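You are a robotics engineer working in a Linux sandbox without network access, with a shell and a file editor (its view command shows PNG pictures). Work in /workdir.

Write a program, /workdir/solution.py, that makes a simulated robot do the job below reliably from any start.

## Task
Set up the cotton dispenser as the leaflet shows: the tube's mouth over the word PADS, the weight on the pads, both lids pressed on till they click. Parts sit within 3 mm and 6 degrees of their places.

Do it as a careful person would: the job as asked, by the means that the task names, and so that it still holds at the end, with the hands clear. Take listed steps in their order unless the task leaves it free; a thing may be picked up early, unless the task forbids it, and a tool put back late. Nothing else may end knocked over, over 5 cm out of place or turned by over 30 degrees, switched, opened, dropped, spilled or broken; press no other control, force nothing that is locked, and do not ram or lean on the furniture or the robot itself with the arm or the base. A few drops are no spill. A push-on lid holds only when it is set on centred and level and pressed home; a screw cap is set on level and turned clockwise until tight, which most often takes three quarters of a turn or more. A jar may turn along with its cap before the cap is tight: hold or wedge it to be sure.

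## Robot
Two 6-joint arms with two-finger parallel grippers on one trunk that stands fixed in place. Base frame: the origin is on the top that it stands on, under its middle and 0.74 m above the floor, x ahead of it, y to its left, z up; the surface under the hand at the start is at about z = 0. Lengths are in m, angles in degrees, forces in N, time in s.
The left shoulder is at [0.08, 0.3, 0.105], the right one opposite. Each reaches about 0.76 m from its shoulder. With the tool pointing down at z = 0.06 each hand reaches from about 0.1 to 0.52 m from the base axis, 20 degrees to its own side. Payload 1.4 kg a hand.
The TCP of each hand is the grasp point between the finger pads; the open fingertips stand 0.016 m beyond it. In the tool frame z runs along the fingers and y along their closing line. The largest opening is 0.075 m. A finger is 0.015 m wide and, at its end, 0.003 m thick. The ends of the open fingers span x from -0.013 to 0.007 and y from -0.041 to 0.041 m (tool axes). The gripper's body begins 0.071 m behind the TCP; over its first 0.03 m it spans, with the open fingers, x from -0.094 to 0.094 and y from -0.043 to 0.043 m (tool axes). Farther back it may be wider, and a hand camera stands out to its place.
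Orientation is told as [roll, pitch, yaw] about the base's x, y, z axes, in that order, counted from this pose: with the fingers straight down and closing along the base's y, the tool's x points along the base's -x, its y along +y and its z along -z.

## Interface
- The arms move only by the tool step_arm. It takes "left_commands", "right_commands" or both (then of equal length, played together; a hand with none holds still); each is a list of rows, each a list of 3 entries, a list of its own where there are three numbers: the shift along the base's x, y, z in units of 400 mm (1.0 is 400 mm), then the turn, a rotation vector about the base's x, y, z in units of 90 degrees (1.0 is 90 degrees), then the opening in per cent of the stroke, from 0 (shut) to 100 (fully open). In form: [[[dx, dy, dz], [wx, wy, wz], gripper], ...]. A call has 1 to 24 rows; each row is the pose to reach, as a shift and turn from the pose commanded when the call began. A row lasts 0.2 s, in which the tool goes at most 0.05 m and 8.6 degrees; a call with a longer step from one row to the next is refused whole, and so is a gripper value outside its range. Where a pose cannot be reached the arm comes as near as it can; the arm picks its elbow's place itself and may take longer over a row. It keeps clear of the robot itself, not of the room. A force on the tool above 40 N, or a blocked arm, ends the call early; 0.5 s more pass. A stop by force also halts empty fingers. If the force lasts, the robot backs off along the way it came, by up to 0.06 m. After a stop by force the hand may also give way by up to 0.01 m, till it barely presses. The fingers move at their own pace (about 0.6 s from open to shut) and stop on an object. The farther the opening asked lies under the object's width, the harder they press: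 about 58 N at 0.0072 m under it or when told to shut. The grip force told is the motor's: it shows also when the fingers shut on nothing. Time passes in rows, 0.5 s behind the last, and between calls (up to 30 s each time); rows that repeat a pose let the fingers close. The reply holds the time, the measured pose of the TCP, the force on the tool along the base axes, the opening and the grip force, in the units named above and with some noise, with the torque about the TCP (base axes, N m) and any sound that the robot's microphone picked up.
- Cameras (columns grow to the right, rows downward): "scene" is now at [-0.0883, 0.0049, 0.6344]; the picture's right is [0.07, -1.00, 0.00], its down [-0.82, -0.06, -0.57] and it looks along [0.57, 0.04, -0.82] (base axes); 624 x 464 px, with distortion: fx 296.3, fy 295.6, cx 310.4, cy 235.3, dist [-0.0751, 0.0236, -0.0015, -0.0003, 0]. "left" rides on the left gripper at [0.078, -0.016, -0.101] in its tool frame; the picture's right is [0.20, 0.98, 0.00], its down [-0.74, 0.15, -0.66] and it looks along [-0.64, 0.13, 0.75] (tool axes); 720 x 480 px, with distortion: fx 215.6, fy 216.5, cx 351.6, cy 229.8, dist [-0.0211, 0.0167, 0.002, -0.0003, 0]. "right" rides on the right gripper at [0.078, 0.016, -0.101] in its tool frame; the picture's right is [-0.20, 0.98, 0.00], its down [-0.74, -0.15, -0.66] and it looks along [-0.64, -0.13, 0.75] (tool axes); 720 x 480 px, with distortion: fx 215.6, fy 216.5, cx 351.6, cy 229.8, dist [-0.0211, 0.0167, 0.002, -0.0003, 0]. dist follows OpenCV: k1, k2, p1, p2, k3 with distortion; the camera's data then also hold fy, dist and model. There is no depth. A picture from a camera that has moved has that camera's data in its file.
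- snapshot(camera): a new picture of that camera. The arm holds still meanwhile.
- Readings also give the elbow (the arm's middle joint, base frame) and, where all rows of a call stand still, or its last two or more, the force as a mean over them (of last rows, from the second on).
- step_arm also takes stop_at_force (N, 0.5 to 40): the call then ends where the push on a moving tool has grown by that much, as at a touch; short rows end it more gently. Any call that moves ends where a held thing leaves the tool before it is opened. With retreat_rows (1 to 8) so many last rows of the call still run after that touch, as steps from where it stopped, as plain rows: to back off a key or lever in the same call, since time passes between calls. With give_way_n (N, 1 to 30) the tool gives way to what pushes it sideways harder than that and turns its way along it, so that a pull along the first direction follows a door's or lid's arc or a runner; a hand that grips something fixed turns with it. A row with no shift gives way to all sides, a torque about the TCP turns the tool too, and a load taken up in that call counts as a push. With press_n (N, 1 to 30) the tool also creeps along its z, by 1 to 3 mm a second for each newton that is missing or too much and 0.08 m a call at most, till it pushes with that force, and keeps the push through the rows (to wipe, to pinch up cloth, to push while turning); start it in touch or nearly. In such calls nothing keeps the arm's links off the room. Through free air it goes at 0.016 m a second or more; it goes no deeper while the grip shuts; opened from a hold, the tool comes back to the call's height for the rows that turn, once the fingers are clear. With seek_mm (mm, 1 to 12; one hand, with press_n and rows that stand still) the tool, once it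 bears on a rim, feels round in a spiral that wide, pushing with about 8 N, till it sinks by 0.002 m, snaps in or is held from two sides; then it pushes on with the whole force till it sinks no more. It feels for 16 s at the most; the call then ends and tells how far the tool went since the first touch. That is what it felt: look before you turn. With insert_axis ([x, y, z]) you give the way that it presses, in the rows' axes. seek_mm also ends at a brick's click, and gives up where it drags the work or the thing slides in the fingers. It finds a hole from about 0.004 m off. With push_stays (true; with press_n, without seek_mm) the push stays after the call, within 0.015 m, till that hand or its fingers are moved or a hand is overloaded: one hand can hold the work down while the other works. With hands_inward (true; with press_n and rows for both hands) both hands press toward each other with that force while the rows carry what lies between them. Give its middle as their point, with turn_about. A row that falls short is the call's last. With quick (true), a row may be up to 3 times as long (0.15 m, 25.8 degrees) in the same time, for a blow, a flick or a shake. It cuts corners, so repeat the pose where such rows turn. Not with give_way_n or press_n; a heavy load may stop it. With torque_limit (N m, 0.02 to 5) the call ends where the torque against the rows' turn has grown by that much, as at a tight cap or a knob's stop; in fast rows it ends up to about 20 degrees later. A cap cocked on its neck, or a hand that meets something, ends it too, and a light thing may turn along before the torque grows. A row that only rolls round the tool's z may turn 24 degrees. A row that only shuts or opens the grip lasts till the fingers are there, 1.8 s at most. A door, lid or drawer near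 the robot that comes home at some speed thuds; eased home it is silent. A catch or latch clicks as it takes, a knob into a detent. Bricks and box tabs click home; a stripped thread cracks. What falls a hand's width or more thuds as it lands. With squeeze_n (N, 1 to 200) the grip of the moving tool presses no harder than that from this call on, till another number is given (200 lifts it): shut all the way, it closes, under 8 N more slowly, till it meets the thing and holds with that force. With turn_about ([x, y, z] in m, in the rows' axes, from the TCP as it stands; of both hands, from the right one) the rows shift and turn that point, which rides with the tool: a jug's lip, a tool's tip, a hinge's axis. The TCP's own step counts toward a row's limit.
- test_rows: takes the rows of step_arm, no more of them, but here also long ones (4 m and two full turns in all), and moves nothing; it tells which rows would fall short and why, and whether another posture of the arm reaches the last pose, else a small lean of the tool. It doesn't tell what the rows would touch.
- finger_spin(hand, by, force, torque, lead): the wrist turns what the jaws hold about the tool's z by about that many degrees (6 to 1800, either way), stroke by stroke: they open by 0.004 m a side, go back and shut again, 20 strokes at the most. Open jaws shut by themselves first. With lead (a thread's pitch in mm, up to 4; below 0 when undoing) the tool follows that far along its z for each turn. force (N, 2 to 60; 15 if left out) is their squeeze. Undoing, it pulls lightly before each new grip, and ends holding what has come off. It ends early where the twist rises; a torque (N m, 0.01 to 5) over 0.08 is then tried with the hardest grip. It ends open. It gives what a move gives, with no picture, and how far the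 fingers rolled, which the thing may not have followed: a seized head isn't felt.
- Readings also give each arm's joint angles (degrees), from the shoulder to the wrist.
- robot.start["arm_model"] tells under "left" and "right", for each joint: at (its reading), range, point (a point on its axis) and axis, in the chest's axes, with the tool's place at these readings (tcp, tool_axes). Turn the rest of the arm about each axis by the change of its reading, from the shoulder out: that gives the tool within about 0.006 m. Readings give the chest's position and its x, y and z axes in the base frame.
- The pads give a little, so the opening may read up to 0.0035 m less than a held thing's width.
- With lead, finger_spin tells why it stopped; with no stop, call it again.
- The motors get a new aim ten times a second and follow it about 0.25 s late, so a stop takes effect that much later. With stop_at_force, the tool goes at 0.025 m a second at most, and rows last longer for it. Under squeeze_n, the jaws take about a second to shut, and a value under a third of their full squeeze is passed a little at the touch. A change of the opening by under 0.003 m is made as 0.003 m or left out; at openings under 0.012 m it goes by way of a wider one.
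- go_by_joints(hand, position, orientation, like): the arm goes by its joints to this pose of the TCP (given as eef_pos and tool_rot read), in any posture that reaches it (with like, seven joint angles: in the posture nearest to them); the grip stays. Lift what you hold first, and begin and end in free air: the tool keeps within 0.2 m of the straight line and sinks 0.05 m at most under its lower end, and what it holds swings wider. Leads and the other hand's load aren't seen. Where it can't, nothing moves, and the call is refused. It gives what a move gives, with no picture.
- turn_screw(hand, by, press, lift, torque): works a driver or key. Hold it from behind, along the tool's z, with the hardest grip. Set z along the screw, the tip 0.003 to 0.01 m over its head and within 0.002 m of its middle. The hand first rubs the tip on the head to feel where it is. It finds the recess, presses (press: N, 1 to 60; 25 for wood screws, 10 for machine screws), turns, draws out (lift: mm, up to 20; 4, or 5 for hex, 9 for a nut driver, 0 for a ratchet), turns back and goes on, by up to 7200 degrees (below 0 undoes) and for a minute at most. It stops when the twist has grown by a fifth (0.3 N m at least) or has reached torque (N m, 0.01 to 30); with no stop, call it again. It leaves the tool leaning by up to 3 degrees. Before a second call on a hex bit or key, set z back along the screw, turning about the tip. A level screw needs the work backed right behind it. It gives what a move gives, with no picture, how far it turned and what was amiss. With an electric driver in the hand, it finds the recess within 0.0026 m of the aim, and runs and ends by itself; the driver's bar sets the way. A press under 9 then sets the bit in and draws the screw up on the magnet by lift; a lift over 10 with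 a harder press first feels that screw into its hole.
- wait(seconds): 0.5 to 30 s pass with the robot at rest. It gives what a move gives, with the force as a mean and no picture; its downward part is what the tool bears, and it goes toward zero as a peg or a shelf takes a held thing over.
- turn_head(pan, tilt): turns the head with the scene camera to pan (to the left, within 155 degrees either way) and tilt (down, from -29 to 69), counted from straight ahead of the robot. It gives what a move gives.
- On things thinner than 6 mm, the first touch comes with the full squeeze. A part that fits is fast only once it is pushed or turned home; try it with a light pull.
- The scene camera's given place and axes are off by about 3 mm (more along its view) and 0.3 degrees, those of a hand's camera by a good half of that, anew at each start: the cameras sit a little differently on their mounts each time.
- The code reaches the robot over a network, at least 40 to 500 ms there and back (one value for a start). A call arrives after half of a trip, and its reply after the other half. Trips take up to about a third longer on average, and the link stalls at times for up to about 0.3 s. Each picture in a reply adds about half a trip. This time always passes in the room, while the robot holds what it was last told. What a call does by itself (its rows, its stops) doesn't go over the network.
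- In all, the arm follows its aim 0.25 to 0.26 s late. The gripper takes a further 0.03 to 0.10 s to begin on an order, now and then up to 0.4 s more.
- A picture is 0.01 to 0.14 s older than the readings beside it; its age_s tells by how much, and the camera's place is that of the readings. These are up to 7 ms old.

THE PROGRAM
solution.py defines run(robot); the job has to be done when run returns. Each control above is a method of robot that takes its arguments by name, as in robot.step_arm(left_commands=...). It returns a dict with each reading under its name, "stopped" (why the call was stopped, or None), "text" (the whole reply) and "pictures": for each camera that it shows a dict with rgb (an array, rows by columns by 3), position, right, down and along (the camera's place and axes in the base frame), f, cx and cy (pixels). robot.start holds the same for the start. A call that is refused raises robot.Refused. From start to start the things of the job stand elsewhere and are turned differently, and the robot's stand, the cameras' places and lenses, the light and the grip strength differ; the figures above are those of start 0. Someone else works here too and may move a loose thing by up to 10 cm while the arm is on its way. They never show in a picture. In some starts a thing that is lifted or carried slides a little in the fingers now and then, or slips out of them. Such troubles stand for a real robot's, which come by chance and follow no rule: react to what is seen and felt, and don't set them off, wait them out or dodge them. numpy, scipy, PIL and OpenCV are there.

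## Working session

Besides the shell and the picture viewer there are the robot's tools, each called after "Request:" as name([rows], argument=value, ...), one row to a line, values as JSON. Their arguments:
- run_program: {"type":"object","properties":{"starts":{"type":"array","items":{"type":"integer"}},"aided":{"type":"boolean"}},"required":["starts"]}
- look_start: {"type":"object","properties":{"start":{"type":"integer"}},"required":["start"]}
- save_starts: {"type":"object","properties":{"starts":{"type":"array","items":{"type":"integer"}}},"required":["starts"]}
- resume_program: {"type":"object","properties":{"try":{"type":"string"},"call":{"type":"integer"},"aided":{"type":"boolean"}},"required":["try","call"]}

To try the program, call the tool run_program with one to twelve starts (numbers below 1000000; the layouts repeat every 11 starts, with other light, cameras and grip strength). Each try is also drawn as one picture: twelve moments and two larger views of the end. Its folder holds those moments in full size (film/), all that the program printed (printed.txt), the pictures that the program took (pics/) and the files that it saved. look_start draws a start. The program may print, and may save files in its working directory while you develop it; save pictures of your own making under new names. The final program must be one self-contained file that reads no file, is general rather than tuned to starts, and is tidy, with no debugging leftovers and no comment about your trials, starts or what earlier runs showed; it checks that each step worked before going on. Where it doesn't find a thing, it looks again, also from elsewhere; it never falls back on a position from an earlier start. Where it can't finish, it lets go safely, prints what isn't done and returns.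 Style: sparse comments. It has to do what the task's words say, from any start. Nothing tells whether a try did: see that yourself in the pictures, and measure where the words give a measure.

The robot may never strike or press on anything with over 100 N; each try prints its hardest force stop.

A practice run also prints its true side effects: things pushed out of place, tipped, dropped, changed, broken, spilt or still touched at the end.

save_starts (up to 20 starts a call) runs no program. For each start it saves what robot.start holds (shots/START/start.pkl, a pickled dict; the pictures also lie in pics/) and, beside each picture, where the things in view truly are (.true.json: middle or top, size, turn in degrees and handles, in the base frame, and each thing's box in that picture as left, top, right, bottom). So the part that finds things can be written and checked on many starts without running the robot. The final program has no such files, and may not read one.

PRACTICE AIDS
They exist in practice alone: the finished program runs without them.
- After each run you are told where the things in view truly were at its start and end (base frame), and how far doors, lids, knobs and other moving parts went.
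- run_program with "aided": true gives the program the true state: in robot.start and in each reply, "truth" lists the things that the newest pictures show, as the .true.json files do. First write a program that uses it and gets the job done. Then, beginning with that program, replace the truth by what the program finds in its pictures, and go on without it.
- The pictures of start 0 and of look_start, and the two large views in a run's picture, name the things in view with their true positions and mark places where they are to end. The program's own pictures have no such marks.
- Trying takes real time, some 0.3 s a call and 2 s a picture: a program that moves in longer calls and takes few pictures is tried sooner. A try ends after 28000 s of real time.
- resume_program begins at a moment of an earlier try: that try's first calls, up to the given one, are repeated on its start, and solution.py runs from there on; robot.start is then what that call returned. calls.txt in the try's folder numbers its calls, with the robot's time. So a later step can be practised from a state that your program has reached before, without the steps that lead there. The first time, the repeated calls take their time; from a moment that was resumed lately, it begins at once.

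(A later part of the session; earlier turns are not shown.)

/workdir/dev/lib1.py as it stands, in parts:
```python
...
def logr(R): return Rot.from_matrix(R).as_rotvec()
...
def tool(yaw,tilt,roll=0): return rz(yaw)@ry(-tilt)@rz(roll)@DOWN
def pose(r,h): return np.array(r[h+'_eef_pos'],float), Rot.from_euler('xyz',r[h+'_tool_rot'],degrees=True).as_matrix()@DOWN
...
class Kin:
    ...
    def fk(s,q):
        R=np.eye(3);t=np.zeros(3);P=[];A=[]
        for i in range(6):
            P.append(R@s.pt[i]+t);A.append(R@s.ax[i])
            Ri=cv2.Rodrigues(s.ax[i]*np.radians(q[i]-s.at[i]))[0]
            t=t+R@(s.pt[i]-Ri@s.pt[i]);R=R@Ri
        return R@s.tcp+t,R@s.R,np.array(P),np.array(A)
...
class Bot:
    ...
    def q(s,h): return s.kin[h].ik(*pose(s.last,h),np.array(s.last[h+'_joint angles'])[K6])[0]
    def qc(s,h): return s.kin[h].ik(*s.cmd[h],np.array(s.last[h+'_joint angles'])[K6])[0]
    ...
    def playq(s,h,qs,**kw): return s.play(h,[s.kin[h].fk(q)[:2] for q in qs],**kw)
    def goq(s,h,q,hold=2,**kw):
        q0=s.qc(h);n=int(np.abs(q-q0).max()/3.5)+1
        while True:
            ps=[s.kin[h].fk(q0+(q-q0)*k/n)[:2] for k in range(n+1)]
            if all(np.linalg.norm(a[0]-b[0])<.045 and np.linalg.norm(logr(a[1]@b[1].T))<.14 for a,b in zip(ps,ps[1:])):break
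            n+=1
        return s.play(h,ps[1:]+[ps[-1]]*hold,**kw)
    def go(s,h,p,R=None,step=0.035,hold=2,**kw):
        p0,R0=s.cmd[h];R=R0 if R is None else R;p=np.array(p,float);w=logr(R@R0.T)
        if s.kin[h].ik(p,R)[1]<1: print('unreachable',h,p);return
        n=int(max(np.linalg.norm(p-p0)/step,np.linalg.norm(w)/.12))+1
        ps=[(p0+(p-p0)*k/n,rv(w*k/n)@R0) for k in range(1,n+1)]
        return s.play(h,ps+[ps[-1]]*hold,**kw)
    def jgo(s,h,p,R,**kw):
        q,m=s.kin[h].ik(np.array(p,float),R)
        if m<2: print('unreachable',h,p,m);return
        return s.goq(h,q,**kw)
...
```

```bash
cd /workdir; cat > dev/e5.py <<'E'

def run(robot):
    b=Bot(robot);h='right';out=open('out.txt','w')
    def pr(*a):print(*a,file=out,flush=True)
    def W():return np.r_[b.last[h+'_force'],b.last[h+'_wrist_torque']]
    def Jac(q):
        p,R,P,A=b.kin[h].fk(q);return np.c_[np.cross(A,p-P),A]
    b.go(h,[0.40,-0.292,0.22],tool(0,25))
    b.jgo(h,[0.28,-0.07,0.2],tool(46,25));b.jgo(h,[0.28,-0.07,0.06],tool(46,35),grip=0)
    q0=b.q(h);b.goq(h,q0)
    for j in range(6):
        e=np.eye(6)[j]*.5;w=[];l=[]
        for sg in(1,-1,1,-1):
            b.playq(h,[q0+sg*e]*2);b.playq(h,[q0+sg*e]*8);w.append(sg*W());l.append(sg*(b.qc(h)-b.q(h)))
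        w=np.mean(w,0);l=np.mean(l,0);pr(j,l,w,-Jac(q0)@w/np.radians(l[j]))
    b.go(h,[0.28,-0.07,0.025],tool(46,35))
    for z in (0.015,0.01,0.005,0,-.005,-.01,-.02,-.01,0,.01,.03):
        b.go(h,[0.28,-0.07,z],hold=5);pr(z,pose(b.last,h)[0]*1000,b.qc(h)-b.q(h),W(),-Jac(b.q(h))@W())
    b.go(h,[0.28,-0.07,0.005]);q1=b.q(h)
    for F in (3,6,12,18,24,12,3):
        J=Jac(q1);R=b.kin[h].fk(q1)[1];f=np.array([0,0,-F]);tau=J@np.r_[f,np.cross(R@[0,0,.016],f)]
        b.goq(h,q1+np.degrees(tau/[80,80,80,10,10,10]),hold=5);pr('F',F,pose(b.last,h)[0]*1000,b.q(h)-q1,W())
    b.go(h,[0.28,-0.07,0.08],tool(46,35))
    r=robot.go_by_joints(hand=h,position=[0.28,-0.07,0.1],orientation=[0,-35,46]);b.last=r;pr(r['text'])
    b.cmd[h]=(np.array([0.28,-0.07,0.1]),tool(46,35));q0=b.qc(h)
    for sg in (1,-1,1,-1):
        b.playq(h,[b.qc(h)+(q0+3*sg*np.array([1,1,-1,1,1,1])-b.qc(h))*min(k/10,1) for k in range(1,13)]);pr(sg,b.qc(h)-b.q(h))
    h='left';b.go(h,[0.40,0.292,0.22],tool(0,25));p0,R0=b.cmd[h]
    for r in (0.10,0.13,0.16):
      for tilt in (-10,0,10,20,30):
        row=''
        for yaw in (-60,-40,-20,0,20,40,60):
            t=robot.test_rows(left_commands=[[list((np.array([.06+r,0.3,z])-p0)/.4),list(logr(tool(yaw,tilt)@R0.T)/np.pi*2),50] for z in(0.075,0.03)])['text']
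            row+=f" {yaw}:"+('ok' if 'every' in t else ('1' if 'row 1' in t else '')+('2' if 'row 2' in t else '')+('B' if 'body' in t else 'J' if 'joint' in t else t))
        pr(r,tilt,row)
E
cat dev/lib1.py dev/e5.py > solution.py
```

```text
(no output)
```

Request:
run_program(starts=[0], aided=true)

```text
start 0: the program ran to its end; ended at 195 s after 184 calls; force stops 1, the hardest at 47 N; side effects: none; picture: runs/007_start0/film.png
truly, at the start (base frame, m): dispenser block middle [0.355, 0.114, 0.014], turned -121.0 degrees; pad tube middle [0.324, 0.285, 0.059], turned -24.0 degrees; cotton pad stack middle [0.234, 0.347, 0.033], turned -112.0 degrees; steel weight middle [0.168, 0.183, 0.012], turned -74.0 degrees; square bud jar middle [0.499, -0.148, 0.044], turned -88.0 degrees; cotton bud sheaf middle [0.426, -0.297, 0.037], turned -82.0 degrees; toner bottle middle [0.511, -0.257, 0.053], turned -64.0 degrees; round bamboo lid middle [0.158, 0.347, 0.014], turned -84.0 degrees; square bamboo lid middle [0.207, -0.197, 0.014], turned -89.0 degrees; wipe drawer middle [0.445, -0.372, 0.015], turned -89.0 degrees; wipe drawer middle [0.29, -0.37, 0.015], turned -92.0 degrees; wipe drawer middle [0.285, -0.46, 0.015], turned -88.0 degrees; dispenser leaflet middle [0.595, 0.116, 0.133], turned -93.0 degrees; green unit frame middle [0.388, -0.555, 0.059], turned -90.0 degrees; drawer unit leaflet middle [0.599, -0.645, 0.133], turned -90.0 degrees
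truly, at the end (base frame, m): dispenser block middle [0.355, 0.114, 0.014], turned -121.0 degrees; pad tube middle [0.324, 0.285, 0.059], turned -24.0 degrees; cotton pad stack middle [0.234, 0.347, 0.033], turned -112.0 degrees; steel weight middle [0.168, 0.183, 0.012], turned -74.0 degrees; square bud jar middle [0.499, -0.148, 0.044], turned -88.0 degrees; cotton bud sheaf middle [0.426, -0.297, 0.037], turned -82.0 degrees; toner bottle middle [0.511, -0.257, 0.053], turned -64.0 degrees; round bamboo lid middle [0.158, 0.347, 0.014], turned -84.0 degrees; square bamboo lid middle [0.207, -0.197, 0.014], turned -89.0 degrees; dispenser leaflet middle [0.595, 0.116, 0.133], turned -93.0 degrees; wipe drawer middle [0.29, -0.37, 0.015], turned -92.0 degrees; wipe drawer middle [0.285, -0.46, 0.015], turned -88.0 degrees
STOP stopped in row 3 (right hand): the force on the tool passed its limit at 47 N (the readings are from after the stop); the commanded pose is now the measured one
```

```bash
cd /workdir; grep -v '^left_\|^chest\|^head' runs/007_start0/out.txt
```

```text
0 [ 0.29 -0.03  0.    0.02 -0.   -0.01] [ 0.93 -0.78 -0.33  0.   -0.01  0.02] [ 70.26 -16.23 -14.45  -0.58 -37.84  15.29]
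1 [ 0.01  0.46  0.   -0.02  0.   -0.04] [-0.7  -1.25  0.   -0.01 -0.01 -0.01] [ 14.64  -7.89 -52.95 -38.34  -8.79   2.27]
2 [ 0.04 -0.    0.48 -0.02  0.02 -0.01] [ 0.55  0.62  0.62 -0.01  0.02 -0.01] [-0.66 24.94 53.77 27.37  0.92 -1.14]
3 [ 0.06  0.02 -0.04  0.52  0.04 -0.01] [ 0.05  0.3  -0.28  0.01 -0.04 -0.  ] [-6.02 -4.07  2.19  7.07  1.27  0.37]
4 [ 0.01 -0.02  0.02 -0.03  0.42 -0.01] [ 0.2  -0.3  -0.05  0.01  0.04  0.03] [10.85 -4.86 -7.93 -5.39 -1.47  3.18]
5 [-0.02 -0.    0.01 -0.01 -0.01  0.44] [ 0.95  0.3   0.33 -0.04  0.01  0.03] [ 16.3   13.41  44.59  24.91 -10.27   6.87]
0.015 [279.5 -69.   23.8] [-0.16  1.15  1.23 -2.28 -0.15 -0.79] [-1.7  -0.8   9.3  -0.14  0.18 -0.06] [-0.16  2.41  2.17  0.34  0.11 -0.1 ]
0.01 [279.6 -69.1  23.5] [-0.13  1.82  1.87 -3.59 -0.13 -0.76] [-3.6  -3.3  13.9  -0.2   0.19 -0.09] [-0.02  3.48  2.53  0.06  0.   -0.09]
0.005 [279.4 -69.2  23.1] [-0.15  2.57  2.43 -4.9  -0.14 -0.77] [-5.   -4.4  18.2  -0.25  0.26 -0.1 ] [-0.09  4.53  3.22  0.03  0.05 -0.11]
0 [279.2 -69.1  22.8] [-0.19  3.39  2.92 -6.1  -0.17 -0.81] [-6.5  -5.4  22.4  -0.27  0.25 -0.04] [-0.28  5.63  3.96  0.07  0.13 -0.07]
-0.005 [279.1 -69.4  20.4] [-0.14  3.76  3.45 -7.3  -0.08 -0.69] [-8.3  -7.7  26.6  -0.35  0.29 -0.07] [-0.16  6.52  4.13 -0.27  0.05 -0.07]
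-0.01 [278.3 -69.5  19.3] [-0.25  4.6   3.76 -8.46 -0.14 -0.78] [-9.8  -9.1  30.9  -0.35  0.31 -0.07] [-0.2   7.58  4.75 -0.3   0.09 -0.08]
-0.02 [281.  -69.5  24.1] [ -0.13   7.38   4.72 -11.    -0.54  -0.59] [-1.1  -0.8   2.4  -0.04 -0.01  0.  ] [-0.08  0.59  0.3  -0.06  0.01  0.01]
-0.01 [280.6 -70.7  24.6] [-0.03  5.65  3.85 -8.8  -0.53 -0.59] [-0.9  -0.2  -2.6   0.1  -0.13 -0.03] [-0.13 -0.67 -0.95 -0.28  0.05 -0.03]
0 [275.7 -75.3  26.4] [-0.07  4.33  3.73 -9.47 -0.46 -0.56] [ 0.1   0.4  -4.    0.03 -0.12 -0.01] [-0.05 -1.03 -1.05 -0.2  -0.02  0.02]
0.01 [276.7 -74.4  37.4] [-0.05  3.89  4.18 -9.28 -0.45 -0.54] [-0.3   0.1  -5.1   0.03 -0.1   0.  ] [-0.09 -1.41 -1.62 -0.43  0.01  0.01]
0.03 [277.5 -73.   59.3] [-0.11  3.16  4.95 -9.02 -0.44 -0.51] [ 1.8  -0.4  -4.1   0.05 -0.11  0.01] [ 0.49 -1.05 -0.98 -0.08 -0.29  0.1 ]
F 3 [269.  -81.4  67.7] [-0.05 -1.6  -4.35 10.35 -0.04  0.09] [ 0.7   0.2  -2.6   0.06 -0.07  0.11]
F 6 [262.6 -87.8  64.2] [-0.02 -1.63 -4.25 12.48 -0.06  0.14] [-0.8   0.   -2.6   0.08 -0.08  0.03]
F 12 [250.  -99.5  58.5] [ 0.11 -1.6  -4.14 16.54 -0.18  0.29] [ 2.7   0.5   1.3   0.08 -0.06  0.01]
F 18 [ 230.3 -120.2   44.6] [-0.03 -1.32 -2.34 20.96 -0.43  0.31] [ 0.9   1.3   2.1   0.09 -0.04 -0.02]
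F 24 [ 208.1 -141.7   31. ] [ 0.2  -0.66 -0.17 25.12 -0.57  0.38] [ 0.8  -0.4   2.    0.06 -0.05  0.07]
F 12 [ 232.9 -117.3   40.2] [ 0.14 -0.62 -1.77 19.09 -0.2   0.37] [ 0.8  -1.1  -3.6  -0.07  0.05  0.06]
F 3 [262.1 -87.8  65.6] [ 0.09 -1.55 -4.75 13.19  0.08  0.41] [ 1.   -0.9  -2.1  -0.1   0.08  0.07]
time_s: 143.2
right_eef_pos: [0.2786, -0.0719, 0.1005]
right_tool_rot: [0.1, -33.8, 45.1]
right_force: [1.4, 3.4, 2.5]
right_wrist_torque: [-0.06, 0.05, -0.06]
right_width: 0.0
right_grip_force: 0.2
right_joint angles: [46.4, -11.0, 0.0, 123.8, 33.4, 90.6, 1.0]
right_elbow: [0.0391, -0.322, 0.3639]
stops so far: 1, the hardest at 47 N
1 [ 0.5   1.14 -1.48  1.09  1.1   0.8 ]
-1 [-0.31 -1.29  1.21 -1.46 -0.85 -0.75]
1 [ 0.34  0.71 -1.04  0.75  0.78  0.58]
-1 [-0.35 -1.33  1.2  -1.41 -0.75 -0.62]
0.1 -10  -60:1B -40:2B -20:1B 0:1B 20:ok 40:ok 60:1B
0.1 0  -60:1B -40:1B -20:1B 0:1B 20:2B 40:ok 60:1B
0.1 10  -60:1B -40:1B -20:1B 0:1B 20:2B 40:2B 60:1B
0.1 20  -60:1B -40:1B -20:1B 0:1B 20:2B 40:1B 60:1B
0.1 30  -60:1B -40:1B -20:1B 0:1B 20:1B 40:1B 60:1B
0.13 -10  -60:ok -40:2B -20:2B 0:2B 20:ok 40:ok 60:ok
0.13 0  -60:ok -40:2B -20:2B 0:2B 20:ok 40:ok 60:ok
0.13 10  -60:2B -40:2B -20:1B 0:1B 20:2B 40:ok 60:ok
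0.13 20  -60:2B -40:2B -20:1B 0:1B 20:2B 40:ok 60:2B
0.13 30  -60:1B -40:2B -20:1B 0:1B 20:1B 40:ok 60:2B
0.16 -10  -60:ok -40:ok -20:ok 0:ok 20:ok 40:ok 60:ok
0.16 0  -60:ok -40:ok -20:ok 0:ok 20:ok 40:ok 60:ok
0.16 10  -60:ok -40:ok -20:2B 0:2B 20:ok 40:ok 60:ok
0.16 20  -60:ok -40:ok -20:1B 0:1B 20:ok 40:ok 60:ok
0.16 30  -60:ok -40:ok -20:1B 0:1B 20:2B 40:ok 60:ok
```

```bash
cd /workdir && ls -la . src dev runs && cat src/a_geom.py src/b_shape.py
```

```text
.:
total 48
drwxr-xr-x  9 agent agent 4096 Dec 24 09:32 .
drwxr-xr-x 22 root  root  4096 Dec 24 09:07 ..
drwxr-xr-x  2 agent agent 4096 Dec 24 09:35 dev
drwxr-xr-x  2 agent agent 4096 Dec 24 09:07 pics
drwxr-xr-x  9 agent agent 4096 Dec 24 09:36 runs
drwxr-xr-x 22 agent agent 4096 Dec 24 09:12 shots
-rw-r--r--  1 agent agent 6019 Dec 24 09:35 solution.py
drwxr-xr-x  2 agent agent 4096 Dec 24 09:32 src
drwxr-xr-x  3 agent agent 4096 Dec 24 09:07 start0
-rw-r--r--  1 agent agent  829 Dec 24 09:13 tab.py
drwxr-xr-x  2 agent agent 4096 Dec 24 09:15 v

dev:
total 112
drwxr-xr-x 2 agent agent  4096 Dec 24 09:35 .
drwxr-xr-x 9 agent agent  4096 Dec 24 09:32 ..
-rw-r--r-- 1 agent agent  2497 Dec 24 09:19 a1.py
-rw-r--r-- 1 agent agent   661 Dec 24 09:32 a2.py
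-rw-r--r-- 1 agent agent  2965 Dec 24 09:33 a3.py
-rw-r--r-- 1 agent agent  2083 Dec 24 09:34 a4.py
-rw-r--r-- 1 agent agent 43973 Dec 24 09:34 ba.pkl
-rw-r--r-- 1 agent agent  1870 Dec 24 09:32 cal.py
-rw-r--r-- 1 agent agent  1215 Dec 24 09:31 crops.py
-rw-r--r-- 1 agent agent  1582 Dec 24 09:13 e1.py
-rw-r--r-- 1 agent agent  1213 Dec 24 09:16 e2.py
-rw-r--r-- 1 agent agent   997 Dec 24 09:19 e3.py
-rw-r--r-- 1 agent agent  2494 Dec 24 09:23 e4.py
-rw-r--r-- 1 agent agent  2095 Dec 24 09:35 e5.py
-rw-r--r-- 1 agent agent  3060 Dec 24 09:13 lib0.py
-rw-r--r-- 1 agent agent  3924 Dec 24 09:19 lib1.py
-rw-r--r-- 1 agent agent   804 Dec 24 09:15 mont.py
-rw-r--r-- 1 agent agent  2545 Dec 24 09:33 par.py

runs:
total 36
drwxr-xr-x 9 agent agent 4096 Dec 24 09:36 .
drwxr-xr-x 9 agent agent 4096 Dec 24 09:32 ..
drwxr-xr-x 3 agent agent 4096 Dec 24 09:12 002_start1
drwxr-xr-x 4 agent agent 4096 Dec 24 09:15 003_start0
drwxr-xr-x 4 agent agent 4096 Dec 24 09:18 004_start0
drwxr-xr-x 4 agent agent 4096 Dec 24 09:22 005_start0
drwxr-xr-x 4 agent agent 4096 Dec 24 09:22 005_start2
drwxr-xr-x 4 agent agent 4096 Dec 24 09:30 006_start0
drwxr-xr-x 4 agent agent 4096 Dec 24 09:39 007_start0

src:
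total 32
drwxr-xr-x 2 agent agent 4096 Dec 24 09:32 .
drwxr-xr-x 9 agent agent 4096 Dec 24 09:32 ..
-rw-r--r-- 1 agent agent 1640 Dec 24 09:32 a_geom.py
-rw-r--r-- 1 agent agent 4803 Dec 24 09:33 b_shape.py
-rw-r--r-- 1 agent agent 9175 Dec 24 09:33 d_view.py
"""Assembles the cotton dispenser: tube, pads, weight, round lid, jar, buds, square lid, toner.

Edge models of the parts are fitted to the pictures. One Kalman filter holds the parts' poses
together with the errors of arms and cameras, and every grasp and insertion is aimed by it.
Poses are 4x4 matrices in metres; a part's origin is the middle of its foot, its front is -y.
"""
from collections import namedtuple

import cv2
import numpy as np
from scipy.spatial.transform import Rotation

MM = 1e-3
DEG = np.pi / 180
UP = np.array([0.0, 0.0, 1.0])
DOWN = np.diag([-1.0, 1.0, -1.0])
SIDES = {'left': 1, 'right': -1}


# ---------------------------------------------------------------- geometry

def rot(v):
    return cv2.Rodrigues(np.asarray(v, float))[0]


def rotvec(R):
    return Rotation.from_matrix(R).as_rotvec()


def frame(p=(0, 0, 0), R=None):
    T = np.eye(4)
    T[:3, 3] = p
    if R is not None:
        T[:3, :3] = R
    return T


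def upright(x, y, z=0.0, yaw=0.0):
    return frame((x, y, z), rot(UP * yaw))


def twist(v):
    return frame(v[:3], rot(v[3:]))


def untwist(T):
    return np.r_[T[:3, 3], rotvec(T[:3, :3])]


def inv(T):
    return frame(-T[:3, :3].T @ T[:3, 3], T[:3, :3].T)


def apply(T, P):
    return P @ T[:3, :3].T + T[:3, 3]


def raised(T, dz):
    return frame(UP * dz) @ T


def unit(v):
    return v / np.maximum(np.linalg.norm(v, axis=-1, keepdims=True), 1e-12)


def wrap(a, period=2 * np.pi):
    return (a + period / 2) % period - period / 2


def yaw_of(T):
    return np.arctan2(T[1, 0] - T[0, 1], T[0, 0] + T[1, 1])


def lean_of(T):
    return np.arccos(np.clip(T[2, 2], -1, 1))


# ---------------------------------------------------------------- models of the parts

# Kinds of edge: any step, a step that is brighter on the inside, a bright line, a teal line,
# and the edge of a top face, which is brighter than the wall under it.
STEP, BRIGHT, RIM, TEAL, TOP = range(5)


class Shape:
    """Edges and opaque solids of a part, given in millimetres."""

    def __init__(self, spacing=4.0):
        self.spacing = spacing
        self.rows = np.zeros((0, 12))
        self.barrels = []
        self.solids = []

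    @staticmethod
    def _rows(P, along, out, kind, width, weight):
        one = np.ones((len(P), 1))
        return np.hstack([P * MM, along * one * MM, out * one, one * [kind, width * MM, weight]])

    def _line(self, a, b, out, kind, width=0.0, weight=1.0):
        a, b = np.array(a, float), np.array(b, float)
        n = max(1, round(np.linalg.norm(b - a) / self.spacing))
        P = a + np.outer((np.arange(n) + 0.5) / n, b - a)
        return self._rows(P, (b - a) / n, unit(np.array(out, float)), kind, width, weight)

    def line(self, a, b, out, kind=STEP, width=0.0, weight=1.0):
        self.rows = np.vstack([self.rows, self._line(a, b, out, kind, width, weight)])
        return self

    def ring(self, r, z, kind=STEP, width=0.0, weight=1.0, at=(0, 0), arc=180.0, sign=1):
        n = max(6, round(2 * arc * DEG * r / self.spacing))
        a = ((np.arange(n) + 0.5) / n * 2 - 1) * arc * DEG
        out = np.c_[np.sin(a), -np.cos(a), 0 * a]
        along = np.cross(UP, out) * 2 * arc * DEG * r / n
        rows = self._rows(out * r + [*at, z], along, out * sign, kind, width, weight)
        self.rows = np.vstack([self.rows, rows])
        return self

    def rect(self, hx, hy, z, kind=STEP, width=0.0, weight=1.0, at=(0, 0), cut=1.0, sign=1):
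        c = np.array([*at, z])
        for s in (-1, 1):
            self.line(c + [cut - hx, s * hy, 0], c + [hx - cut, s * hy, 0], (0, s * sign, 0), kind, width, weight)
            self.line(c + [s * hx, cut - hy, 0], c + [s * hx, hy - cut, 0], (s * sign, 0, 0), kind, width, weight)
        return self

    def window(self, r, arc, z0, z1, kind, width=0.0, weight=1.0):
        for s in (-1, 1):
            x, y = s * r * np.sin(arc * DEG), -r * np.cos(arc * DEG)
            self.line((x, y, z0 + 1), (x, y, z1 - 1), (-s * y, s * x, 0), kind, width, weight)
        return self.ring(r, z0, kind, width, weight, arc=arc - 2).ring(r, z1, kind, width, weight, arc=arc - 2)

    def barrel(self, r, z0, z1, kind=STEP, weight=1.0, square=False):
        self.barrels.append((r, z0, z1, kind, weight, square))
        return self

    def solid(self, hx, hy, z0, z1):
        """A box, or a cylinder of radius hx where hy is 0."""
        self.solids.append(np.array([hx, hy, z0, z1]) * MM)
        return self

    def cylinder(self, r, z0, z1, weight=1.0, foot=1.0):
        if foot:
            self.ring(r, z0, weight=weight * foot)
        return self.ring(r, z1, TOP, weight=weight).barrel(r, z0, z1, weight=weight).solid(r, 0, z0, z1)

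    def edges(self, eye):
        """All edge samples, with the outlines of the upright walls as seen from eye."""
        rows = [self.rows]
        far, toward = np.hypot(*eye[:2]) / MM, np.arctan2(eye[1], eye[0])
        for r, z0, z1, kind, weight, square in self.barrels:
            if far < 1.5 * r:
                continue
            if square:
                C = r * np.array([[1, 1], [1, -1], [-1, 1], [-1, -1.0]])
                d = eye[:2] / MM - C
                a = wrap(np.arctan2(d[:, 1], d[:, 0]) - toward)
                ends = C[[a.argmin(), a.argmax()]]
            else:
                a = toward + np.array([-1, 1]) * np.arccos(r / far)
                ends = r * np.c_[np.cos(a), np.sin(a)]
            rows += [self._line((*e, z0), (*e, z1), (*e, 0), kind, 0, weight) for e in ends]
        return np.vstack(rows)

    def hides(self, eye, P, shrink=0.0, reach=1.0):
        """Which rays from eye through the points P meet a solid before reach."""
        d = P - eye
        d = np.where(np.abs(d) < 1e-9, 1e-9, d)
        hit = np.zeros(len(P), bool)
        for hx, hy, z0, z1 in self.solids:
            spans = [(np.array([[z0 + shrink], [z1 - shrink]]) - eye[2]) / d[:, 2]]
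            if hy:
                spans += [(np.array([[shrink - h], [h - shrink]]) - eye[i]) / d[:, i] for i, h in enumerate((hx, hy))]
            else:
                a, b = (d[:, :2] ** 2).sum(1), d[:, :2] @ eye[:2]
                root = np.sqrt(np.maximum(b * b - a * (eye[:2] @ eye[:2] - (hx - shrink) ** 2), 0))
                spans.append(np.array([-b - root, -b + root]) / a)
            spans = np.array(spans)
            hit |= np.maximum(spans.min(1).max(0), 0) < np.minimum(spans.max(1).min(0), reach)
        return hit
```

```bash
cd /workdir && cat src/d_view.py dev/lib1.py
```

```text
# ---------------------------------------------------------------- fitting models to pictures

Fit = namedtuple('Fit', 'pose info pull count quality strain')


class View:
    """One picture, and the fitting of edge models to it."""

    def __init__(self, name, picture):
        self.name = name
        rgb = np.asarray(picture['rgb'], np.float32)
        self.size = np.array(rgb.shape[1::-1])
        self.focal = np.array([picture['f'], picture.get('fy', picture['f'])])
        self.centre = np.array([picture['cx'], picture['cy']])
        self.dist = np.array(picture.get('dist', np.zeros(5)), float)
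        axes = np.c_[picture['right'], picture['down'], picture['along']]
        self.told = frame(picture['position'], Rotation.from_matrix(axes).as_matrix())
        grey = rgb.mean(2) + 1
        lit = grey > np.percentile(grey, 35)
        self.level = float(np.median(grey[lit]))
        self.rgb = cv2.GaussianBlur(rgb / np.median(rgb[lit] / grey[lit, None], 0), (0, 0), 0.6)
        grey = self.rgb.mean(2)
        self.noise = max(0.5, 1.48 * float(np.median(np.abs(grey[:, 2:] - grey[:, :-2])[lit[:, 2:]])))
        self.covered = np.zeros(grey.shape, np.uint8)

    def project(self, P):
        z = np.maximum(P[..., 2], 1e-3)
        x, y = np.clip(P[..., 0] / z, -4, 4), np.clip(P[..., 1] / z, -4, 4)
        k1, k2, p1, p2, k3 = self.dist
        r2 = x * x + y * y
        k = 1 + r2 * (k1 + r2 * (k2 + r2 * k3))
        u = x * k + 2 * p1 * x * y + p2 * (r2 + 2 * x * x)
        v = y * k + 2 * p2 * x * y + p1 * (r2 + 2 * y * y)
        return np.stack([u, v], -1) * self.focal + self.centre

    def sample(self, uv, image=None):
        image = self.rgb if image is None else image
        flat = uv.reshape(-1, 2).astype(np.float32)
        n = len(flat)
        grid = np.pad(flat, ((0, -n % 1024), (0, 0))).reshape(-1, 1024, 2)
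        out = cv2.remap(image, grid, None, cv2.INTER_LINEAR, borderMode=cv2.BORDER_REPLICATE)
        return out.reshape((-1,) + image.shape[2:])[:n].reshape(uv.shape[:-1] + image.shape[2:])

    def shows(self, P, uv, masked=True):
        seen = (P[..., 2] > 0.015) & (uv > 4).all(-1) & (uv < self.size - 5).all(-1)
        return seen & (self.sample(uv, self.covered) == 0) if masked else seen

    def outline(self, shape, M, screens=(), masked=True):
        """The edge samples of a shape at pose M (camera frame) that this picture can show."""
        eye = inv(M)[:3, 3]
        E = shape.edges(eye)
        P = apply(M, E[:, :3])
        seen = self.shows(P, self.project(P), masked) & ~shape.hides(eye, E[:, :3], 0.1 * MM)
        for other, pose in screens:
            back = inv(pose)
            seen &= ~other.hides(back[:3, 3], apply(back, P), -0.7 * MM, 0.98)
        ray = E[:, :3] - eye
        across = np.cross(unit(ray), unit(E[:, 3:6]))
        seen &= np.linalg.norm(across, axis=1) > 0.2
        pixel = unit(across) * (P[:, 2] ** 2 / np.linalg.norm(P, axis=1) / self.focal[0])[:, None]
        inner, crowded = np.ones(len(E), bool), np.zeros(len(E), bool)
        for s in (-1, 1):  # an inner edge right beside the outline can't be told from it
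            near, far = (shape.hides(eye, E[:, :3] + s * k * pixel, reach=9) for k in (0.5, 3.0))
            crowded |= near & ~far
            inner &= near
        E[:, 9] = np.where(E[:, 9] == TOP, np.where(inner, BRIGHT, STEP), E[:, 9])
        return E[seen & ~(inner & crowded)]

    def trace(self, E, M):
        """Pixels, tangents, outward normals, line widths, and pixel motion per twist of the part."""
        R = M[:3, :3]
        P = apply(M, E[:, :3])
        uv = self.project(P)
        D = np.stack([self.project(P + 1e-5 * R[:, i]) - uv for i in range(3)], 2) / 1e-5
        along = np.einsum('nij,nj->ni', D, E[:, 3:6])
        normal = unit(along[:, ::-1] * [1, -1])
        out = np.einsum('ni,nij,nj->n', normal, D, E[:, 6:9])
        normal *= np.where(out < 0, -1, 1)[:, None]
        gain = np.linalg.norm(np.einsum('ni,nij->nj', normal, D), axis=1)
        width = E[:, 10] * np.where(E[:, 9] == RIM, np.abs(out), gain)
        return uv, along, normal, width, np.concatenate([D, np.cross(E[:, None, :3], D)], 2)

    def contrast(self, kind, at, normal, width, along=None, image=None, reach=1.0):
        """Edge strength, in units of noise, at pixels at[sample, trial]."""
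        out = np.zeros(at.shape[:2], np.float32)
        for k in np.unique(kind):
            i = kind == k
            n = normal[i] if normal.ndim == 3 else normal[i, None]
            taps = [0] if along is None else [t * along[i, None] for t in (-0.4, -0.2, 0, 0.2, 0.4)]

            def colour(offset):
                return sum(self.sample(at[i] + offset * n + t, image) for t in taps) / len(taps)

            if k in (STEP, BRIGHT):
                d = colour(-reach) - colour(reach)
                grey = d.mean(-1)
                out[i] = grey if k == BRIGHT else np.sqrt(grey ** 2 + 2 * d.var(-1))
            else:
                mix = np.float32([1 / 3, 1 / 3, 1 / 3] if k == RIM else [-1, 0.4, 0.3])
                w = width[i].reshape(i.sum(), -1, 1)
                middle = (colour(w / 4) + colour(-w / 4)) @ mix / 2
                a, b = (middle - colour(s * (w / 2 + 1.3 * reach)) @ mix for s in (-1, 1))
                out[i] = (a + b) / 2 - 0.25 * np.abs(a - b)
                out[i] = np.where(np.minimum(a, b) > 0, out[i], 0)
        return np.maximum(out, 0) / self.noise

    def match(self, E, M, reach):
        """For each sample: offset to the likeliest edge along its normal, trust in it, Jacobian."""
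        uv, along, normal, width, J = self.trace(E, M)
        d = np.arange(-reach - 0.5, reach + 0.6, 0.5)
        c = self.contrast(E[:, 9], uv[:, None] + d[:, None] * normal[:, None], normal, width, along)
        mid = c[:, 1:-1]
        peak = (mid >= c[:, :-2]) & (mid > c[:, 2:])
        merit = peak * mid / (mid + 8) * np.exp(-0.5 * (d[1:-1] / (0.7 * reach)) ** 2)
        i, k = np.arange(len(E)), merit.argmax(1) + 1
        a, b, e = c[i, k - 1], c[i, k], c[i, k + 1]
        offset = d[k] + 0.25 * np.clip((a - e) / np.minimum(a - 2 * b + e, -1e-6), -1, 1)
        trust = (merit.max(1) > 0) * b ** 3 / (b ** 3 + 2.2 ** 3)
        return offset, trust, np.einsum('ni,nij->nj', normal, J)

    def refine(self, shape, M0, prior, start, screens=(), masked=True, reaches=(4, 3, 2, 2)):
        """Pulls the pose onto the nearest edges. Gives a Fit, or None where too little shows."""
        stiff, M = np.linalg.inv(prior), start
        for reach in reaches:
            E = self.outline(shape, M, screens, masked)
            if len(E) < 12:
                return None
            offset, trust, J = self.match(E, M, reach)
            away, step = untwist(inv(M0) @ M), np.zeros(6)
            for scale in np.geomspace(reach * 0.7, max(0.45, reach * 0.2), 5):
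                agree = trust / (1 + ((offset - J @ step) / scale / 1.5) ** 2) ** 2
                w = agree * E[:, 11] / 0.6 ** 2
                step = np.linalg.solve(J.T * w @ J + stiff, J.T @ (w * offset) - stiff @ away)
            M = M @ twist(step)
        w *= min(1.0, 250 / max(w.sum(), 1e-6))
        away, info = untwist(inv(M0) @ M), J.T * w @ J
        return Fit(M, info, info @ away + J.T @ (w * (offset - J @ step)), len(E),
                   float(agree @ E[:, 11] / E[:, 11].sum()), float(away @ stiff @ away))

    def fit(self, shape, M, prior, screens=(), masked=True):
        """Best pose near M, where prior is the covariance of M's error as a twist of the part."""
        E = self.outline(shape, M, screens, masked)
        if len(E) < 12:
            return None
        E = E[::len(E) // 130 + 1]
        uv, _, normal, width, J = self.trace(E, M)
        shift = J.mean(0)
        spread = shift @ prior @ shift.T
        span = np.minimum(3.2 * np.sqrt(np.diag(spread)), 60)
        starts = [M]
        if span.max() > 3:
            pitch = max(1.0, span.max() / 25)
            grid = np.stack(np.meshgrid(*(np.arange(-s, s + pitch, pitch) for s in span)), -1).reshape(-1, 2)
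            pull = grid @ np.linalg.inv(spread)
            cost = (pull * grid).sum(1)
            grid, steps, cost = grid[cost < 12], pull[cost < 12] @ shift @ prior, cost[cost < 12]
            at = uv[:, None] + np.einsum('nij,kj->nki', J, steps)
            c = self.contrast(E[:, 9], at, normal, width, image=cv2.GaussianBlur(self.rgb, (0, 0), 1.1), reach=1.6)
            score = E[:, 11] @ (c / (c + 3)) / E[:, 11].sum() - 0.003 * cost
            for _ in range(3):
                if len(score) and score.max() > 0:
                    k = score.argmax()
                    starts.append(M @ twist(steps[k]))
                    score[np.linalg.norm(grid - grid[k], axis=1) < 4] = 0
        fits = [self.refine(shape, M, prior, s, screens, masked, (5, 4, 3) if span.max() > 12 else (3,)) for s in starts]
        fits = [self.refine(shape, M, prior, f.pose, screens, masked, (2,)) for f in fits if f]
        best = max(filter(None, fits), key=lambda f: f.quality - 0.003 * f.strain, default=None)
        return best and self.refine(shape, M, prior, best.pose, screens, masked, (3, 2, 2))


import numpy as np, cv2, pickle
from scipy.spatial.transform import Rotation as Rot
np.set_printoptions(precision=2,suppress=True,linewidth=170)
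def rv(v): return cv2.Rodrigues(np.asarray(v,float))[0]
def rz(a): return rv([0,0,np.radians(a)])
def ry(a): return rv([0,np.radians(a),0])
def rx(a): return rv([np.radians(a),0,0])
def logr(R): return Rot.from_matrix(R).as_rotvec()
DOWN=np.diag([-1.,1,-1])
def tool(yaw,tilt,roll=0): return rz(yaw)@ry(-tilt)@rz(roll)@DOWN
def pose(r,h): return np.array(r[h+'_eef_pos'],float), Rot.from_euler('xyz',r[h+'_tool_rot'],degrees=True).as_matrix()@DOWN
K6=[0,1,3,4,5,6]
class Kin:
    def __init__(s,h):
        g=1 if h=='left' else -1
        s.at=np.array([0,0,90,90,90,0.]); s.rng=np.array([[-148,173],[-88,118],[2,175],[-88,88],[2,178],[-118,118.]])
        s.pt=np.array([[.06,0,.064],[.08,0,.105],[.08,0,.369],[.325,0,.429],[.3645,0,.3551],[.325,0,.3197]])+[0,.3*g,0]
        s.ax=np.array([[0,0,-g],[0,1,0],[0,1,0],[0,1,0],[g,0,0],[0,0,g]],float)
        s.tcp=np.array([.281,.3*g,.1888]); s.R=DOWN
    def fk(s,q):
        R=np.eye(3);t=np.zeros(3);P=[];A=[]
        for i in range(6):
            P.append(R@s.pt[i]+t);A.append(R@s.ax[i])
            Ri=cv2.Rodrigues(s.ax[i]*np.radians(q[i]-s.at[i]))[0]
            t=t+R@(s.pt[i]-Ri@s.pt[i]);R=R@Ri
        return R@s.tcp+t,R@s.R,np.array(P),np.array(A)
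    def ik(s,p,R,q0=None):
        q=np.array([0,0,90,60,90,0] if q0 is None else q0,float)
        for it in range(60):
            p1,R1,P,A=s.fk(q)
            e=np.r_[p-p1,0.2*logr(R@R1.T)]
            if np.linalg.norm(e)<1e-6: break
            J=np.vstack([np.cross(A,p1-P).T,0.2*A.T])
            d=np.degrees(np.linalg.solve(J.T@J+1e-5*np.eye(6),J.T@e))
            q+=d*min(1,20/np.abs(d).max())
        m=min((q-s.rng[:,0]).min(),(s.rng[:,1]-q).min())
        return q,(m if np.linalg.norm(e)<1e-3 else -99)
class Bot:
    def __init__(s,robot):
        s.r=robot;s.last=robot.start;s.grip={'left':100,'right':100};s.log=[];s.n=0
        s.kin={h:Kin(h) for h in s.grip}
        s.cmd={h:pose(s.last,h) for h in s.grip}
    def q(s,h): return s.kin[h].ik(*pose(s.last,h),np.array(s.last[h+'_joint angles'])[K6])[0]
    def qc(s,h): return s.kin[h].ik(*s.cmd[h],np.array(s.last[h+'_joint angles'])[K6])[0]
    def play(s,h,poses,grip=None,**kw):
        if grip is not None:s.grip[h]=grip
        for i in range(0,len(poses),24):
            p0,R0=s.cmd[h];ch=poses[i:i+24]
            rows=[[list((p-p0)/0.4),list(logr(R@R0.T)/(np.pi/2)),s.grip[h]] for p,R in ch]
            s.last=s.r.step_arm(**{h+'_commands':rows},**kw);s.cmd[h]=ch[-1]
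            s.log.append(('step',s.last,dict(s.cmd)))
            if s.last['stopped']: print('STOP',s.last['stopped']);break
        return s.last
    def playq(s,h,qs,**kw): return s.play(h,[s.kin[h].fk(q)[:2] for q in qs],**kw)
    def goq(s,h,q,hold=2,**kw):
        q0=s.qc(h);n=int(np.abs(q-q0).max()/3.5)+1
        while True:
            ps=[s.kin[h].fk(q0+(q-q0)*k/n)[:2] for k in range(n+1)]
            if all(np.linalg.norm(a[0]-b[0])<.045 and np.linalg.norm(logr(a[1]@b[1].T))<.14 for a,b in zip(ps,ps[1:])):break
            n+=1
        return s.play(h,ps[1:]+[ps[-1]]*hold,**kw)
    def go(s,h,p,R=None,step=0.035,hold=2,**kw):
        p0,R0=s.cmd[h];R=R0 if R is None else R;p=np.array(p,float);w=logr(R@R0.T)
        if s.kin[h].ik(p,R)[1]<1: print('unreachable',h,p);return
        n=int(max(np.linalg.norm(p-p0)/step,np.linalg.norm(w)/.12))+1
        ps=[(p0+(p-p0)*k/n,rv(w*k/n)@R0) for k in range(1,n+1)]
        return s.play(h,ps+[ps[-1]]*hold,**kw)
    def jgo(s,h,p,R,**kw):
        q,m=s.kin[h].ik(np.array(p,float),R)
        if m<2: print('unreachable',h,p,m);return
        return s.goq(h,q,**kw)
    def snap(s,c,tag=''):
        r=s.r.snapshot(camera=c)
        s.log.append(('snap '+c+' '+tag,r,dict(s.cmd)))
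        return r
    def save(s): pickle.dump(s.log,open('log.pkl','wb'))
```

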